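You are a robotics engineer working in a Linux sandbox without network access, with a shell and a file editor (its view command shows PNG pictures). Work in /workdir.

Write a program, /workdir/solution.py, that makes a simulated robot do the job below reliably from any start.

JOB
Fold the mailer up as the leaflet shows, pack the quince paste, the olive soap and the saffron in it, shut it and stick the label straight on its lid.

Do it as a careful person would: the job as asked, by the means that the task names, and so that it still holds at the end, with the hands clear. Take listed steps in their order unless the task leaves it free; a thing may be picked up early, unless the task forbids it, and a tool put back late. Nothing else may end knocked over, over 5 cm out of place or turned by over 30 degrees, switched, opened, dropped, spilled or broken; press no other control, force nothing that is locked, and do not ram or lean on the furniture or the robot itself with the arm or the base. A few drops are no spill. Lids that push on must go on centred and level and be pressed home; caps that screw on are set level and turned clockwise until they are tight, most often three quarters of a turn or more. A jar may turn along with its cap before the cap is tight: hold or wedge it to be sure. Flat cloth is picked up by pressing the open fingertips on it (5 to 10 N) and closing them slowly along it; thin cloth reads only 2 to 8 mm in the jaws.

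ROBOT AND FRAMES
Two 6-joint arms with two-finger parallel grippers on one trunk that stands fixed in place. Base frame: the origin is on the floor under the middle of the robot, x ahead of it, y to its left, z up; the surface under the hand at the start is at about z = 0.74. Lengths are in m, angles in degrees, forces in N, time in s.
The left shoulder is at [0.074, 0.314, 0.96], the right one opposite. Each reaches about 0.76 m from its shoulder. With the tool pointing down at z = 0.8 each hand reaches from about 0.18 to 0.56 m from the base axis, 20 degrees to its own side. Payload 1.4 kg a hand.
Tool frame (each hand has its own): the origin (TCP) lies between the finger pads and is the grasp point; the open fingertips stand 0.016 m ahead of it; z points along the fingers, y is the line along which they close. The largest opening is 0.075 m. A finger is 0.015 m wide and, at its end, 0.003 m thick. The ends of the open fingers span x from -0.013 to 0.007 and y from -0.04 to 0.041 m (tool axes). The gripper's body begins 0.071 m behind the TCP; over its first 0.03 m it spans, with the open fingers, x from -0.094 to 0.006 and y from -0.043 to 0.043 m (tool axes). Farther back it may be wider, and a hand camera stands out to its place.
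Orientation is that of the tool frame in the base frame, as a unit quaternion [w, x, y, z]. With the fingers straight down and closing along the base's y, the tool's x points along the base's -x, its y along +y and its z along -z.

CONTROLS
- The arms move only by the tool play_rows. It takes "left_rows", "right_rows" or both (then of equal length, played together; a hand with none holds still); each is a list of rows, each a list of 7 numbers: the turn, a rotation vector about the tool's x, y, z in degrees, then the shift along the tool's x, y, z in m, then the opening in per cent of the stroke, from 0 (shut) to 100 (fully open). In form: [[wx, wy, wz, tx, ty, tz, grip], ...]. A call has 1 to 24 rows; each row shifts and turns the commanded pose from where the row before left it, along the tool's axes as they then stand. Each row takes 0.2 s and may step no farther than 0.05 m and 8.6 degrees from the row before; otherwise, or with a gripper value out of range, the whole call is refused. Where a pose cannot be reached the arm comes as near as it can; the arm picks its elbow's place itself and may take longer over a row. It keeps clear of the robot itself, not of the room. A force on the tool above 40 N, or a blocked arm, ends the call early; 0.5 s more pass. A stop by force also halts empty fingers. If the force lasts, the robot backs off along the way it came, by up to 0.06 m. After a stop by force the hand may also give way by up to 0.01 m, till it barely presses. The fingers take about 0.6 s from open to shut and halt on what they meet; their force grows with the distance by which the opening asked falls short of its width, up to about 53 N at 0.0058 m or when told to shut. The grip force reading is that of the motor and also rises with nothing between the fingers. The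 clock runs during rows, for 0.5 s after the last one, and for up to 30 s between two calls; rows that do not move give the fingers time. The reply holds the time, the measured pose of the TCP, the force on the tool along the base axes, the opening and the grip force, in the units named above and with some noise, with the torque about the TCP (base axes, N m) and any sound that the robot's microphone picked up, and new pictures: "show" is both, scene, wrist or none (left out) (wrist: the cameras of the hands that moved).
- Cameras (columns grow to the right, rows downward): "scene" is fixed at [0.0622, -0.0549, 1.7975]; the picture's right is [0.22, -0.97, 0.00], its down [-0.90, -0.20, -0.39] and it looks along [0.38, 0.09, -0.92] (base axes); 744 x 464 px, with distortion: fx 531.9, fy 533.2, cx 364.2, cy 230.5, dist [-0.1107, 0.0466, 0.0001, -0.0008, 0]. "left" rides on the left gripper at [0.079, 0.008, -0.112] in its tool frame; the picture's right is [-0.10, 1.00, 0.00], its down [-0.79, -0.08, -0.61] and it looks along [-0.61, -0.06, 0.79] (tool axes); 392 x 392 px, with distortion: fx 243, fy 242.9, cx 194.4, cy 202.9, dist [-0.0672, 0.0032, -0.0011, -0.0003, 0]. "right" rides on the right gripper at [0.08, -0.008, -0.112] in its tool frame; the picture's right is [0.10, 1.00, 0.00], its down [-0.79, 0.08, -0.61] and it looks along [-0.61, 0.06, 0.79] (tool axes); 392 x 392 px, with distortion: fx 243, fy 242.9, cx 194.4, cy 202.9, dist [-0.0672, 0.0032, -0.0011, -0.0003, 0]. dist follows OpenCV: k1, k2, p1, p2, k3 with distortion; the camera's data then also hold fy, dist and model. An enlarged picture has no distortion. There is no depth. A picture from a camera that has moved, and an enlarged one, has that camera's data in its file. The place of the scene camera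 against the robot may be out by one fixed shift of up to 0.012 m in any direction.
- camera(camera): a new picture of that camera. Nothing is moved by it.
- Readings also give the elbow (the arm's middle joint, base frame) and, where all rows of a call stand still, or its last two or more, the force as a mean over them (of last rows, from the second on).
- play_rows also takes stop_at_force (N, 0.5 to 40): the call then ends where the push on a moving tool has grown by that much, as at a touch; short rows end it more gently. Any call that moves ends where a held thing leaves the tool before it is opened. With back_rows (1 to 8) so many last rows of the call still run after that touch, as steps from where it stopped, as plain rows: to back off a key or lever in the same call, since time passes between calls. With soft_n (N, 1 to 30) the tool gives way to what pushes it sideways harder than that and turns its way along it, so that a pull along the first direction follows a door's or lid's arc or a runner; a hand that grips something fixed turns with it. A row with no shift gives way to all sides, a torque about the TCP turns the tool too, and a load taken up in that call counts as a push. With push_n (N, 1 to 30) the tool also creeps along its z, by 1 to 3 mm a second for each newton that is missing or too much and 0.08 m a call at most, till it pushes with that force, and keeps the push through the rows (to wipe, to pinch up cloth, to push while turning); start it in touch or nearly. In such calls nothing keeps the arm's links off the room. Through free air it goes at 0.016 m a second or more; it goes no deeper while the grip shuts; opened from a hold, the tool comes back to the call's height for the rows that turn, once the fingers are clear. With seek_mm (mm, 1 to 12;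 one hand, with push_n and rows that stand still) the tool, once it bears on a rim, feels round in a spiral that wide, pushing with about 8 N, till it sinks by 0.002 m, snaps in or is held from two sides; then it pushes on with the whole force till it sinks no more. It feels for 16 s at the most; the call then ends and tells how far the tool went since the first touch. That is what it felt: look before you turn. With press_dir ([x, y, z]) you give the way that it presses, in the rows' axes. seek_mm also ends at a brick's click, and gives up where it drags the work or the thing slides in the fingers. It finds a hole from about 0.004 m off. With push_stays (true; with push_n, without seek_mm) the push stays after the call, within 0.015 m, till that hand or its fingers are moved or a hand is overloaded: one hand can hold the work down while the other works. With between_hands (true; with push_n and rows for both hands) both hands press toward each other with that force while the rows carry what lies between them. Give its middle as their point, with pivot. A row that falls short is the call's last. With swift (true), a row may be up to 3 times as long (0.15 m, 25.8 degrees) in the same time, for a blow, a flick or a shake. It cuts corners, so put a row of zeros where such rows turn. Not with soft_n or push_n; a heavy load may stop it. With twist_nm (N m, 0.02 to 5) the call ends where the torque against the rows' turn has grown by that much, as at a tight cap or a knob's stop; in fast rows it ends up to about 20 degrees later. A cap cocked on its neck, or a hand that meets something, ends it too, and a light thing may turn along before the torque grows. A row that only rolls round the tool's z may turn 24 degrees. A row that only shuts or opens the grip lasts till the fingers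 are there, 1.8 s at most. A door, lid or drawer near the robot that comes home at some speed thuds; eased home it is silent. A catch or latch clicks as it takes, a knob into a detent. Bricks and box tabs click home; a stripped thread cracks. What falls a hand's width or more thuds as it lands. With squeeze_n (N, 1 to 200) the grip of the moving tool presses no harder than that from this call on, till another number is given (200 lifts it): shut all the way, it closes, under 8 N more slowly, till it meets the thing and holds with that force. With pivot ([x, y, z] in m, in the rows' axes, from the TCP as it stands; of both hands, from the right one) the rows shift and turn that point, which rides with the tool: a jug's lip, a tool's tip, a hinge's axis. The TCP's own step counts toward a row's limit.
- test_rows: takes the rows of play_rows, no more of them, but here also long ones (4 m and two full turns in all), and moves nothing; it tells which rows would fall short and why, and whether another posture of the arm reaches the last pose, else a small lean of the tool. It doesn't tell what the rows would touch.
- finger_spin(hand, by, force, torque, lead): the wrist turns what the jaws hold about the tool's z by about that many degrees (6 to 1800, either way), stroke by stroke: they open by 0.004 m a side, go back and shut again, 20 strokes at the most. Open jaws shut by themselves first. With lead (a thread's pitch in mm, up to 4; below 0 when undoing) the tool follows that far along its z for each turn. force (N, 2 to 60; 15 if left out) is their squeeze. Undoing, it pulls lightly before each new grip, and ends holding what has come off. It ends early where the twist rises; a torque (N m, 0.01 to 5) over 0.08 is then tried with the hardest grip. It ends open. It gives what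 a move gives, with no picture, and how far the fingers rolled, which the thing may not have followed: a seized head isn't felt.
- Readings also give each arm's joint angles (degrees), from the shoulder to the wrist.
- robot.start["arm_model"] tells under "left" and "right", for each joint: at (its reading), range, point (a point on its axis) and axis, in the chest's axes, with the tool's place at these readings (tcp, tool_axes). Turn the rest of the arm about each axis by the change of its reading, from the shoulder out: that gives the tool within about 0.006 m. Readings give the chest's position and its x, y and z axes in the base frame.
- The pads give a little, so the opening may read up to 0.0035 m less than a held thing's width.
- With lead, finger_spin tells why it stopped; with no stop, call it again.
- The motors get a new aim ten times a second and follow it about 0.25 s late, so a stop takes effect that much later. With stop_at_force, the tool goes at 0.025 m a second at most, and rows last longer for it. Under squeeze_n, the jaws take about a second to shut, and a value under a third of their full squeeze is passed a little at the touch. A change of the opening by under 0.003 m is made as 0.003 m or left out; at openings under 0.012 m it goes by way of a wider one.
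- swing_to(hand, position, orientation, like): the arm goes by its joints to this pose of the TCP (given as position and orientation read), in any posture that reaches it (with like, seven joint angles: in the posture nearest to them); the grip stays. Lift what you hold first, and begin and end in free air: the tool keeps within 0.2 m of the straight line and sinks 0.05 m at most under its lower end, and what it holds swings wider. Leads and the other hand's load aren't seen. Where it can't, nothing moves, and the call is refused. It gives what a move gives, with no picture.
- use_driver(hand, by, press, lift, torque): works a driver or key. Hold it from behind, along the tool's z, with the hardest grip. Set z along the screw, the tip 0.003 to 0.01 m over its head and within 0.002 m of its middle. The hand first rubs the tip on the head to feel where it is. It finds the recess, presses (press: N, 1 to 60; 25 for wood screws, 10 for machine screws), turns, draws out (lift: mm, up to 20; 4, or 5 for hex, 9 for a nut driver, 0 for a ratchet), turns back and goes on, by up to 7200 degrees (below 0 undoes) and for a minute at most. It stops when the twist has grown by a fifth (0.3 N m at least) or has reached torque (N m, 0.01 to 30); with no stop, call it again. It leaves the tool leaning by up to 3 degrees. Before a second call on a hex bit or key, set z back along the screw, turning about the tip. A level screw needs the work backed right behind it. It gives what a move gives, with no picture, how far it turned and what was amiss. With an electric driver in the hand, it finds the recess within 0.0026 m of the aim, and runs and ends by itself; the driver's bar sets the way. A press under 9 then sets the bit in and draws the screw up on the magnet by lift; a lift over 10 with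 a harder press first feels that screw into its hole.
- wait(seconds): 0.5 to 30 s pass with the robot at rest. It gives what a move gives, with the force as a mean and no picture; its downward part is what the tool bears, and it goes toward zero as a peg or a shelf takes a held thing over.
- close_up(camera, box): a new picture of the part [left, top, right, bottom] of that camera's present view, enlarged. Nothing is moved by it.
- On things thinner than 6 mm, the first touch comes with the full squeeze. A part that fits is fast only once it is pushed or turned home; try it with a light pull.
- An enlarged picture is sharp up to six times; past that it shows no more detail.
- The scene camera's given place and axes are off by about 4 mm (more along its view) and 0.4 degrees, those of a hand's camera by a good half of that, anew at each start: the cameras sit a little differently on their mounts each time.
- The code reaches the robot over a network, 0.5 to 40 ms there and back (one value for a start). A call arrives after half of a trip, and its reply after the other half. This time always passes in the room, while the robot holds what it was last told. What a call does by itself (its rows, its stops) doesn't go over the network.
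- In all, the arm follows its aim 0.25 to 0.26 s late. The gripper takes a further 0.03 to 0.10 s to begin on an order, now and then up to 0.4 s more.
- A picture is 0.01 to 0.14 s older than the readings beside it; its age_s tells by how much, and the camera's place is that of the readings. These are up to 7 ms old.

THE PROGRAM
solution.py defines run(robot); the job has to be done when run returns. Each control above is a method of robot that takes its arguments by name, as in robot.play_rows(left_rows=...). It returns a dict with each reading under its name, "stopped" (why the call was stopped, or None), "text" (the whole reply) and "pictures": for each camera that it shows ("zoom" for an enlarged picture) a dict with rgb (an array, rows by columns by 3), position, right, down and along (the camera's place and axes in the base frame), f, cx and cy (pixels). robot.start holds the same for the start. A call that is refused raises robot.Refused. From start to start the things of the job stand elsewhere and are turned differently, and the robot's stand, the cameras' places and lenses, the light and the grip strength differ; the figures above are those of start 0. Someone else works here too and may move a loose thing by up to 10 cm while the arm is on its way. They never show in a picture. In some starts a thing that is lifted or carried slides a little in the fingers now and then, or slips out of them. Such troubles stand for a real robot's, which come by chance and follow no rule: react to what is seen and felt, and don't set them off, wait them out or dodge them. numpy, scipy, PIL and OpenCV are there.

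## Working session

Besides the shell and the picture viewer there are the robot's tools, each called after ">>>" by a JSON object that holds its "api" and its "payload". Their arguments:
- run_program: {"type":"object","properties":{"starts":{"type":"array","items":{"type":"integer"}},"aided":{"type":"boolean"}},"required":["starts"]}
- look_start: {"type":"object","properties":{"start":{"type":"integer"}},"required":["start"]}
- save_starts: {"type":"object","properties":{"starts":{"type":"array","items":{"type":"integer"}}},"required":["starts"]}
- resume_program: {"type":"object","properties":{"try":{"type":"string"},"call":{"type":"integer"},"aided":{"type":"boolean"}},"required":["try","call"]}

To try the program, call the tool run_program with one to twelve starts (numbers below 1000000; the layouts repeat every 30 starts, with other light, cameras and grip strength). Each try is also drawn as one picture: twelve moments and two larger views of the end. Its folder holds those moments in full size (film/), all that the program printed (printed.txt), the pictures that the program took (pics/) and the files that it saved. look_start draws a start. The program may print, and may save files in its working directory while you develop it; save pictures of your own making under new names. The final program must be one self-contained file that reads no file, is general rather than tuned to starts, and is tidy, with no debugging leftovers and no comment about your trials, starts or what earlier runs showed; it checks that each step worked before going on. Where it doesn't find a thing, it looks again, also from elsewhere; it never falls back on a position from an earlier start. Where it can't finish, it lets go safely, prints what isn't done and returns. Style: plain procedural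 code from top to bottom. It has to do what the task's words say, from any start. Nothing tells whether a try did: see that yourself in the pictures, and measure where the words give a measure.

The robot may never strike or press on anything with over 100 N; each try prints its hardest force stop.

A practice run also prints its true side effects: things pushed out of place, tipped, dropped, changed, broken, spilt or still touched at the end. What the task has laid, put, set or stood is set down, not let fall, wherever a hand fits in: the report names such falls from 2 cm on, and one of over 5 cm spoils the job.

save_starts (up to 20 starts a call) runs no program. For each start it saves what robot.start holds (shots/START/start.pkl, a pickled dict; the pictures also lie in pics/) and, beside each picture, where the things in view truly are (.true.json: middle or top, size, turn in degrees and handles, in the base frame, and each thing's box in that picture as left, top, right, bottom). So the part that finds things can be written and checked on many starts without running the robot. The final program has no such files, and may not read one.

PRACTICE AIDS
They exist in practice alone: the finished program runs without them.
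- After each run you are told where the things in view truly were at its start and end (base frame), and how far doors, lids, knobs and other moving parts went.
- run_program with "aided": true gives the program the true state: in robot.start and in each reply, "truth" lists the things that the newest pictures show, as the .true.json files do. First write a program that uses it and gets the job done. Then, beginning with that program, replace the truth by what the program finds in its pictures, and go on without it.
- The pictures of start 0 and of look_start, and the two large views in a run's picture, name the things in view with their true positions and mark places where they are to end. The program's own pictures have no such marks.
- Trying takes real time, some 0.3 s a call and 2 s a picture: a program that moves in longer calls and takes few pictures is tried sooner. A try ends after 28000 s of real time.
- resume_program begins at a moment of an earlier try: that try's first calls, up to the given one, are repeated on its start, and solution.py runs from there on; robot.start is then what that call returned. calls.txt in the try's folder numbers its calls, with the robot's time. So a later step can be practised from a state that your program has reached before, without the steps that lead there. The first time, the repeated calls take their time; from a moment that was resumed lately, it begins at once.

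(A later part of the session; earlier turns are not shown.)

View /tmp/z.png

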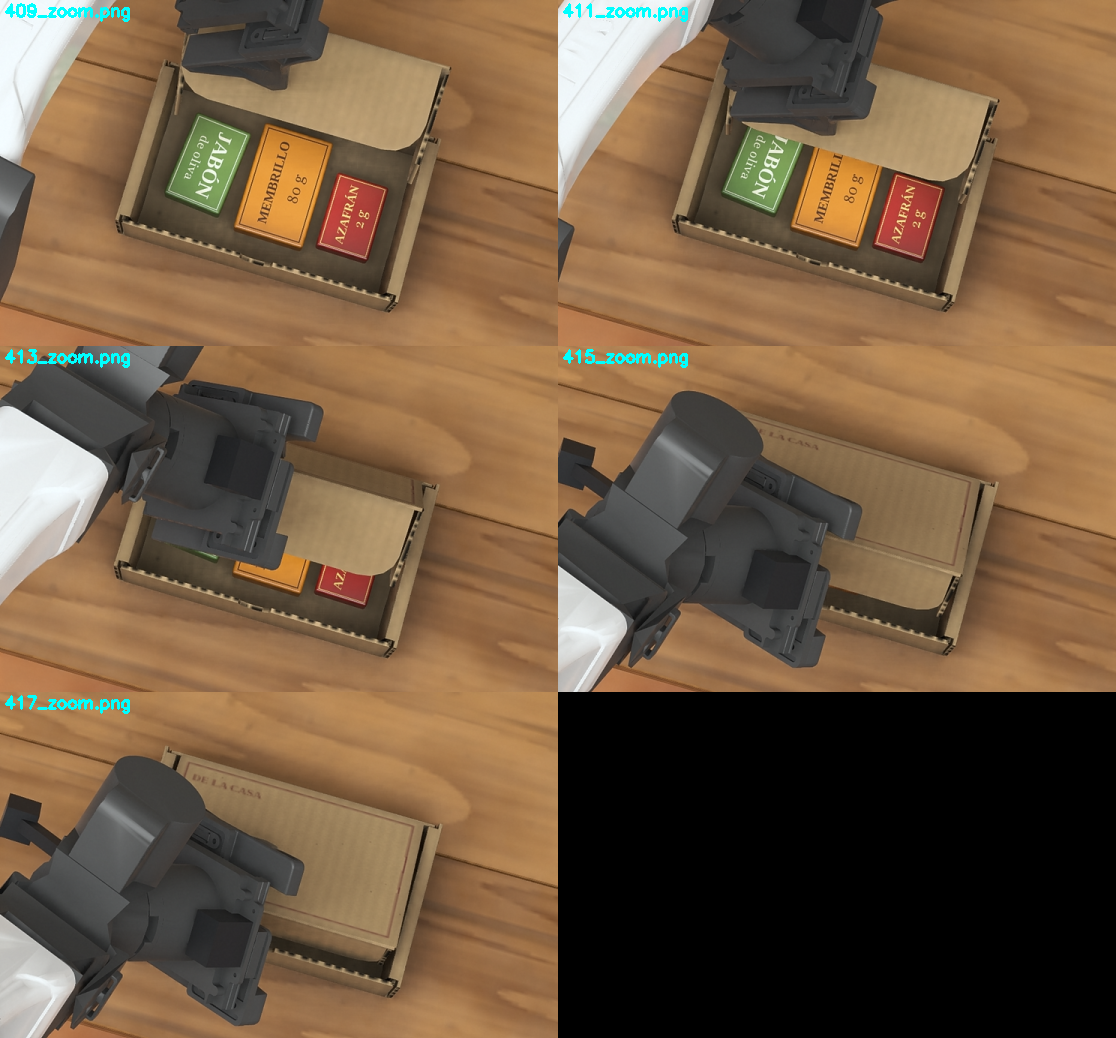

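```bash
cd /workdir && ls && ls dev runs | tail -60 && wc -l dev/*.py
```

```text
dev
pics
runs
shots
solution.py
start0
011_start28
012_start28
013_start28
014_start28
015_start28
016_start28
017_start28
018_start28
019_start28
020_start28
021_start28
022_start16
022_start6
023_start16
024_start16
025_start10
026_start10
027_start10
028_start10
029_start10
030_start10
031_start10
032_start10
033_start10
034_start10
035_start10
036_start10
037_start10
038_start10
039_start10
040_start10
041_start10
042_start10
043_start10
044_start10
045_start10
046_start10
047_start10
048_start10
049_start10
050_start10
051_start10
052_start10
053_start10
054_start10
055_start10
056_start10
057_start10
058_start10
059_start10
060_start10
061_start10
062_start10
063_start10
064_start10
065_start10
066_start10
067_start10
068_start10
069_start10
   109 dev/base.py
    21 dev/d.py
    29 dev/dry.py
    16 dev/exp.py
     7 dev/last.py
    56 dev/model.py
   278 dev/motion.py
   345 dev/ops.py
   357 dev/ops_b.py
    99 dev/ops_old.py
    61 dev/plan.py
    12 dev/replay.py
     6 dev/th.py
    20 dev/tools.py
   102 dev/view.py
   249 dev/vision.py
  1767 total
```

```bash
cd /workdir && cat dev/base.py dev/model.py dev/motion.py
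```

```text
import numpy as np
import cv2
from scipy.spatial.transform import Rotation, Slerp

TABLE = 0.74
HANDS = ("left", "right")
UP = np.array([0.0, 0.0, 1.0])
S = {}


def unit(v):
    v = np.asarray(v, float)
    return v / np.linalg.norm(v)


def rot(axis, deg):
    return Rotation.from_rotvec(unit(axis) * np.radians(deg)).as_matrix()


def rotvec(R):
    return np.degrees(Rotation.from_matrix(R).as_rotvec())


def frame(R, p):
    T = np.eye(4)
    T[:3, :3] = R
    T[:3, 3] = p
    return T


def apply(T, pts):
    return np.asarray(pts, float) @ T[:3, :3].T + T[:3, 3]


def read_pose(reply, hand):
    w, x, y, z = reply[hand + "_orientation"]
    return frame(Rotation.from_quat([x, y, z, w]).as_matrix(), reply[hand + "_position"])


def project(pic, pts):
    d = np.asarray(pts, float) - pic["position"]
    z = np.maximum(d @ pic["along"], 1e-3)
    x, y = d @ pic["right"] / z, d @ pic["down"] / z
    if "dist" in pic:
        k1, k2, p1, p2, k3 = pic["dist"]
        r2 = np.minimum(x * x + y * y, 2.5)
        k = 1 + r2 * (k1 + r2 * (k2 + r2 * k3))
        x, y = (x * k + 2 * p1 * x * y + p2 * (r2 + 2 * x * x), y * k + p1 * (r2 + 2 * y * y) + 2 * p2 * x * y)
    return np.stack([pic["cx"] + pic["f"] * x, pic["cy"] + pic.get("fy", pic["f"]) * y], -1)


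def rays(pic, px):
    px = np.asarray(px, float).reshape(-1, 2)
    K = np.array([[pic["f"], 0, pic["cx"]], [0, pic.get("fy", pic["f"]), pic["cy"]], [0, 0, 1]])
    n = cv2.undistortPoints(px[:, None], K, np.asarray(pic.get("dist", np.zeros(5)), float))[:, 0]
    return n[:, :1] * pic["right"] + n[:, 1:] * pic["down"] + pic["along"]


def on_plane(pic, px, z):
    d = rays(pic, px)
    return pic["position"] + d * ((z - pic["position"][2]) / d[:, 2:])


JOINTS = [0, 1, 3, 4, 5, 6]


def arm_setup(start):
    S["arm"] = {}
    for hand in HANDS:
        m = start["arm_model"][hand]
        chest = np.array(start["chest position"])
        S["arm"][hand] = dict(
            at=np.array(m["at"])[JOINTS], range=np.array(m["range"])[JOINTS],
            point=np.array(m["point"])[JOINTS] + chest, axis=np.array([unit(m["axis"][j]) for j in JOINTS]),
            tool=frame(Rotation.from_matrix(np.array(m["tool_axes"]).T).as_matrix(), np.array(m["tcp"]) + chest))


def chain(hand, q):
    """Tool pose, joint points and joint axes at the joint angles q."""
    m = S["arm"][hand]
    turns = Rotation.from_rotvec(m["axis"] * np.radians(q - m["at"])[:, None]).as_matrix()
    T, points, axes = np.eye(4), [], []
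    for R, p, a in zip(turns, m["point"], m["axis"]):
        points.append(T[:3, :3] @ p + T[:3, 3])
        axes.append(T[:3, :3] @ a)
        T = T @ frame(R, p - R @ p)
    return T @ m["tool"], np.array(points), np.array(axes)


def solve_joints(hand, T, q, steps=30):
    """Joint angles near q for the pose T, and how far they miss it (m)."""
    lo, hi = S["arm"][hand]["range"].T
    q = np.array(q, float)
    for _ in range(steps):
        now, points, axes = chain(hand, q)
        e = np.r_[T[:3, 3] - now[:3, 3], 0.15 * np.radians(rotvec(T[:3, :3] @ now[:3, :3].T))]
        if np.linalg.norm(e) < 1e-4:
            break
        J = np.vstack([np.cross(axes, now[:3, 3] - points).T, 0.15 * axes.T])
        dq = np.degrees(J.T @ np.linalg.solve(J @ J.T + 1e-4 * np.eye(6), e))
        q = np.clip(q + dq * min(1, 25 / np.abs(dq).max()), lo, hi)
    return q, np.linalg.norm(e)


def tool_axes(point, side):
    """Tool axes with the fingers along `point` and the camera's side towards `side`."""
    z = unit(point)
    x = unit(np.asarray(side, float) - z * (z @ side))
    return np.column_stack([x, np.cross(z, x), z])
from base import *

CARD = 0.003


def mailer_panels():
    """name: (parent, point on the crease, crease axis, outline in the flat blank's frame)."""
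    def both(half):
        return half + [(-x, y) for x, y in half[::-1]]
    panels = {
        "base": (None, None, None, both([(.0932, -.054), (.0932, .054)])),
        "front": ("base", (0, -.054), (-1, 0), both([(.004, -.1085), (.009, -.1122), (.0107, -.1183), (.09, -.1183), (.09, -.054)])),
        "back": ("base", (0, .054), (1, 0), both([(.09, .054), (.09, .119)])),
        "lid": ("back", (0, .119), (1, 0), both([(.0824, .119), (.0824, .2237)])),
        "tuck": ("lid", (0, .2237), (1, 0), both([(.0772, .2237), (.0772, .2605), (.074, .2716), (.0658, .2795), (.0547, .2826)])),
    }
    ear = [(.09, .0575), (.135, .0575), (.139, .0614), (.139, .1013), (.1144, .1155), (.09, .117)]
    wing = [(.0824, .1215), (.0946, .1234), (.107, .13), (.119, .141), (.129, .153), (.1377, .1657), (.1377, .1973), (.0824, .2167)]
    for s, side in ((1, "R"), (-1, "L")):
        for name, parent, x, outline in (
                ("fear", "front", .0897, [(x, -y) for x, y in ear[::-1]]), ("bear", "back", .0897, ear), ("wing", "lid", .082, wing),
                ("outer", "base", .0932, [(.0932, -.054), (.0985, -.0555), (.158, -.0555), (.158, .0555), (.0985, .0555), (.0932, .054)]),
                ("top", "outer" + side, .1582, [(.158, -.0515), (.1652, -.0512), (.1652, .0512), (.158, .0515)]),
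                ("inner", "top" + side, .1652, [(.1652, -.0512), (.227, -.048), (.227, .048), (.1652, .0512)])):
            panels[name + side] = (parent, (s * x, 0), (0, -s), [(s * x, y) for x, y in outline[::s]])
    return panels


PANELS = mailer_panels()


def panel_frames(M, angles):
    """Where each panel's flat-blank frame lies when the creases stand at these angles."""
    out = {"base": M}
    for name, (parent, point, axis, _) in PANELS.items():
        if parent:
            R, p = rot([*axis, 0], angles.get(name, 0.0)), np.array([*point, 0.0])
            out[name] = out[parent] @ frame(R, p - R @ p)
    return out


def flat_outline(step=0.005):
    """Points on the cut edge of the flat blank, with their outward normals."""
    polys = [np.array(p[3]) for p in PANELS.values()]
    slots = [np.array([(.084, .017), (.084, .04), (.0887, .04), (.0887, .017)])[::sx * sy] * (sx, sy) for sx in (1, -1) for sy in (1, -1)]
    pts, normals = [], []
    for poly in polys:
        for a, b in zip(poly, np.roll(poly, -1, 0)):
            n = max(1, round(np.linalg.norm(b - a) / step))
            out = unit([b[1] - a[1], a[0] - b[0]])
            for t in (np.arange(n) + 0.5) / n:
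                p = a + t * (b - a)
                if all(cv2.pointPolygonTest(q.astype(np.float32), tuple(p + d * out), False) < 0 for q in polys for d in (0.001, 0.005)):
                    pts.append([*p, CARD / 2])
                    normals.append([*out, 0])
    return np.array(pts), np.array(normals)
from model import *
import pickle, os

TIP = frame(np.eye(3), [0.0, 0.0, 0.016])
SINK = np.array([0.0, 0.0, -0.0015])
LAG = np.array([0.25, 1.0, 0.55, 0.6, 0.5, 0.45])
STIFF = np.radians([80.0, 80.0, 80.0, 10.0, 10.0, 10.0])
FLEX = np.array([0.05, 0.05, 0.06, 0.45, 0.9, 0.5])
SAG = np.array([0.0, 0.14, 0.08, 0.0, 0.0, 0.0])


def begin(robot):
    S["robot"], S["reply"] = robot, robot.start
    arm_setup(robot.start)
    S["cmd"] = {h: read_pose(robot.start, h) for h in HANDS}
    S["errors"] = {"scene": np.eye(4), "left": np.zeros(15), "right": np.zeros(15)}
    S["push"] = {h: np.zeros(3) for h in HANDS}
    S["contact"] = {h: np.zeros(3) for h in HANDS}
    S["aim"] = {h: joints(h) for h in HANDS}
    S["way"] = {h: np.zeros(6) for h in HANDS}
    S["sent"] = {h: read_joints(h) for h in HANDS}
    S["grip"] = {h: 100.0 for h in HANDS}
    S["scene"] = {k: v for k, v in robot.start["pictures"]["scene"].items()}
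    S["n"] = 0


def checkpoint():
    if S.get("dry"):
        return
    pickle.dump({k: v for k, v in S.items() if k not in ("robot", "shots")}, open(f"S{S['n']}.pkl", "wb"))
    print("checkpoint", S["n"])


def restore(robot, run, n):
    S.update(pickle.load(open(f"/workdir/runs/{run}/S{n}.pkl", "rb")))
    S["robot"] = robot


LOG = []


def call(name, **kw):
    if S.get("dry"):
        return {**S["reply"], "pictures": {"zoom": None, "left": None, "right": None}}
    r = getattr(S["robot"], name)(**kw)
    S["n"] += 1
    if "left_position" in r:
        S["reply"] = r
    if r.get("stopped"):
        print("call", S["n"], "stopped:", r["stopped"])
    if "truth" in r:
        S["truth"] = r["truth"]
    if "left_position" in r:
        LOG.append(dict(n=S["n"], q={h: joints(h) for h in HANDS}, aim=dict(S["aim"]), gap={h: r[h + "_opening"] for h in HANDS}, truth=S.get("truth"), M=S.get("M"), gauge=S.get("gauge")))
    for k in r:
        if k == "text":
            for line in r[k].splitlines():
                if any(w in line.lower() for w in ("sound", "heard", "click", "thud", "crack", "microph")): print("call", S["n"], "HEARD", line[:120]); S["clicks"] = S.get("clicks", 0) + line.count("click")
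    return r


def read_joints(hand):
    return np.array(S["reply"][hand + "_joint angles"])[JOINTS]


def torques(hand, q, push=np.zeros(3), weight=0.0):
    """Joint torques from the arm's weight and from what the fingertips push against."""
    T, points, axes = chain(hand, q)
    masses = np.array([0, 1.3, 1.0, 0.4, 0.4, 0.7])
    centres = np.array([points[0], points[1:3].mean(0), points[2:4].mean(0), points[3], points[4], apply(T, [-0.03, 0, -0.1])])
    moments = np.cumsum((masses[:, None] * centres)[::-1], 0)[::-1] - np.cumsum(masses[::-1])[::-1, None] * points
    return (axes * (np.cross(moments, -9.8 * weight * UP) - np.cross(apply(T @ TIP, S["contact"][hand]) - points, push))).sum(1)


def joints(hand):
    q = read_joints(hand)
    return q + S["errors"][hand][:6] + FLEX * torques(hand, q, S["push"][hand], 1.0)


def tip_at(hand, q):
    return frame(np.eye(3), S["errors"][hand][6:9] + SINK) @ chain(hand, q)[0] @ TIP


def pose(hand):
    return tip_at(hand, joints(hand))


def aimed(hand):
    return tip_at(hand, S["aim"][hand])


def tip_joints(hand, T, like):
    return solve_joints(hand, frame(np.eye(3), -S["errors"][hand][6:9] - SINK) @ T @ np.linalg.inv(TIP), like, 60)


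def between(a, b, n):
    w = Rotation.from_matrix(a[:3, :3].T @ b[:3, :3]).as_rotvec()
    return [frame(a[:3, :3] @ Rotation.from_rotvec(w * t).as_matrix(), a[:3, 3] + t * (b[:3, 3] - a[:3, 3]))
            for t in np.arange(1, n + 1) / n]


def steps_between(a, b, step, turn):
    return int(np.ceil(max(np.linalg.norm(b[:3, 3] - a[:3, 3]) / step, np.linalg.norm(rotvec(a[:3, :3].T @ b[:3, :3])) / turn, 1e-6)))


def by_joints(hand, q1, step=0.03, turn=6.5):
    q0, n = S["aim"][hand], 1
    while True:
        path = [q0 + (q1 - q0) * t for t in np.arange(n + 1) / n]
        poses = [tip_at(hand, q) for q in path]
        if all(steps_between(a, b, step, turn) == 1 for a, b in zip(poses, poses[1:])):
            return path[1:]
        n += 1


def best_joints(h, T):
    out = []
    for roll in (0, -80, 80):
        out.append(tip_joints(h, T, np.array([30, 40, 85, 30, 90, roll])))
        if out[-1][1] < 1e-3:
            break
    return min(out, key=lambda o: o[1])


SHORT = {"front wall": "front", "back wall": "back", "lid": "lid", "tuck flap": "tuck"}
for s_, n_ in (("L", "left"), ("R", "right")):
    for a_, b_ in (("front ear", "fear"), ("back ear", "bear"), ("lid wing", "wing"), ("outer wall", "outer"), ("wall top", "top"), ("inner wall", "inner")):
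        SHORT[n_ + " " + a_] = b_ + s_


def true_state():
    ang, M = {}, None
    for t in S.get("truth", []):
        if "now" in t and t["name"][7:] in SHORT:
            ang[SHORT[t["name"][7:]]] = t["now"]
        if t["name"] == "mailer":
            M = t
    return M, ang


def report(tag, *hands):
    if S.get("dry"):
        return print("--", tag)
    r = S["reply"]
    s = f"{S['n']} {tag}"
    for h in hands:
        T, A = pose(h), aimed(h)
        Mi = np.linalg.inv(S.get("M", np.eye(4)))
        s += f" |{h[0]} p{np.round(apply(Mi, T[:3, 3]) * 1000).astype(int).tolist()} e{np.round(Mi[:3, :3] @ (T[:3, 3] - A[:3, 3]) * 1000).astype(int).tolist()} F{np.round(Mi[:3, :3] @ r[h + '_ft_force']).astype(int).tolist()}"
    M, ang = true_state()
    if M: s += f" |M {[round(v * 1000) for v in M['centre']]} {M['yaw']:.0f} t{M['tilt']}"
    print(s, " ".join(f"{k}:{v:.0f}" for k, v in sorted(ang.items()) if abs(v) > 1.5))


def look(camera):
    return call("camera", camera=camera)["pictures"][camera]


def zoom(centre, size):
    pic = S["scene"]
    u, v = project(pic, centre)
    h = size / 2 * pic["f"] / ((np.asarray(centre) - pic["position"]) @ pic["along"])
    return call("close_up", camera="scene", box=[float(x) for x in (max(u - 1.6 * h, 0), max(v - h, 0), min(u + 1.6 * h, 744), min(v + h, 464))])["pictures"]["zoom"]


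def at(p, point, side):
    """Tip pose in the mailer's frame (z = 0 is the card's mid-plane)."""
    return S["M"] @ frame(tool_axes(point, side), p)


def sync():
    m, _ = true_state()
    if m: S["M"] = S["gauge"] @ frame(rot(UP, m["yaw"]), [m["centre"][0], m["centre"][1], 0.7415])
    S.setdefault("ang", {}).update(_)


def finger(T, y=0.0, x=0.0):
    """Tip pose that puts the point (x, y) of the fingers' end at T."""
    return T @ frame(np.eye(3), [-x, -y, 0])


def about(T, point, axis, deg):
    R = rot(S['M'][:3, :3] @ axis, deg)
    p = apply(S['M'], point)
    return frame(R, p - R @ p) @ T


def track(hand, way, step=0.008, turn=5.0):
    """Joint path through (tip pose, force in the mailer's frame) pairs."""
    q, T, f0, g0, path = S["aim"][hand], aimed(hand), S["push"][hand], S["grip"][hand], []
    for w in way:
        goal, f, *gap = w if isinstance(w, tuple) else (w, np.zeros(3))
        g = gap[0] / 0.00075 if gap else g0
        f = S["M"][:3, :3] @ np.asarray(f, float)
        n = max(steps_between(T, goal, step, turn), int(np.ceil(np.linalg.norm(f - f0) / 7)))
        for i, P in enumerate(between(T, goal, n)):
            q, miss = tip_joints(hand, P, q)
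            if miss > 1e-3 or q[2] < 22:
                raise ValueError(("UNREACHABLE", hand, round(miss, 4), q.round()))
            push = f0 + (f - f0) * (i + 1) / n
            give = np.linalg.norm((chain(hand, q - torques(hand, q, push) / STIFF)[0] - chain(hand, q)[0])[:3, 3])
            path.append((q, push * min(1, S.get("cap", 0.09) / (give + 1e-9)), *([g0 + (g - g0) * (i + 1) / n] if gap else [])))
        T, f0, g0 = goal, f, g
    return path


def drive(paths, grip=None, hold=0, **kw):
    for h, g in (grip or {}).items():
        paths.setdefault(h, [(S["aim"][h], S["push"][h])])
        S["grip"][h] = float(np.clip(g, 0, 100))
    n = max(len(p) for p in paths.values()) + hold
    if S.get("dry"):
        return S["dry"](paths, n)
    for i in range(0, n, 24):
        rows = {}
        for h, p in paths.items():
            rows[h + "_rows"] = []
            for k in range(i, min(i + 24, n)):
                q, f, *g = p[min(k, len(p) - 1)]
                S["grip"][h] = g[0] if g else S["grip"][h]
                sent = q - S["errors"][h][:6] - FLEX * torques(h, q, f, 1.0) - torques(h, q, f) / STIFF
                S["way"][h] = np.clip(S["way"][h] + (sent - S["sent"][h]) / 0.15, -1, 1)
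                T = chain(h, sent - SAG + LAG * S["way"][h])[0]
                d = np.linalg.inv(S["cmd"][h]) @ T
                w, t = rotvec(d[:3, :3]), d[:3, 3]
                w, t = w * min(1, 8.5 / (np.linalg.norm(w) + 1e-9)), t * min(1, 0.049 / (np.linalg.norm(t) + 1e-9))
                rows[h + "_rows"].append([*map(float, w), *map(float, t), float(S["grip"][h])])
                S["cmd"][h] = S["cmd"][h] @ frame(Rotation.from_rotvec(np.radians(w)).as_matrix(), t)
                S["aim"][h], S["push"][h], S["sent"][h] = q, f, sent
        r = call("play_rows", **rows, **kw)
        if r["stopped"] or "out of reach" in r["text"]:
            if not r["stopped"]: print("SHORT", S["n"], [v for k, v in r.items() if "out of reach" in k])
            if S.get("strict", True): raise ValueError("stopped")
            for h in paths:
                S["cmd"][h], S["push"][h], S["sent"][h] = read_pose(r, h), np.zeros(3), read_joints(h)
                S["aim"][h] = joints(h)
            break
    return r


def go(left=None, right=None, step=0.008, turn=5.0, **kw):
    return drive({h: track(h, w if isinstance(w, list) else [w], step, turn) for h, w in (("left", left), ("right", right)) if w is not None}, **kw)


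def fly(left=None, right=None, **kw):
    """Joint-space moves through the given tip poses."""
    paths = {}
    for h, way in (("left", left), ("right", right)):
        if way is None:
            continue
        keep, paths[h] = S["aim"][h], []
        for T in way if isinstance(way, list) else [way]:
            q, miss = best_joints(h, T)
            if miss > 1e-3: raise ValueError(("UNREACHABLE fly", h, miss, q.round()))
            paths[h] += [(p, np.zeros(3)) for p in by_joints(h, q, 0.04, 7.5)]
            S["aim"][h] = q
        S["aim"][h] = keep
    return drive(paths, **kw)


def shifted(T, d):
    return frame(np.eye(3), S["M"][:3, :3] @ d) @ T


def back_off(T, d):
    return T @ frame(np.eye(3), [0, 0, -d])


def dump():
    pickle.dump(S.get("shots", []), open("shots.pkl", "wb"))
    pickle.dump(LOG, open("log.pkl", "wb"))


def resync(hand):
    """Makes the robot's commanded pose the one on record again."""
    T = S["cmd"][hand]
    x, y, z, w = Rotation.from_matrix(T[:3, :3]).as_quat()
    call("swing_to", hand=hand, position=T[:3, 3].tolist(), orientation=[w, x, y, z], like=S["reply"][hand + "_joint angles"])
```

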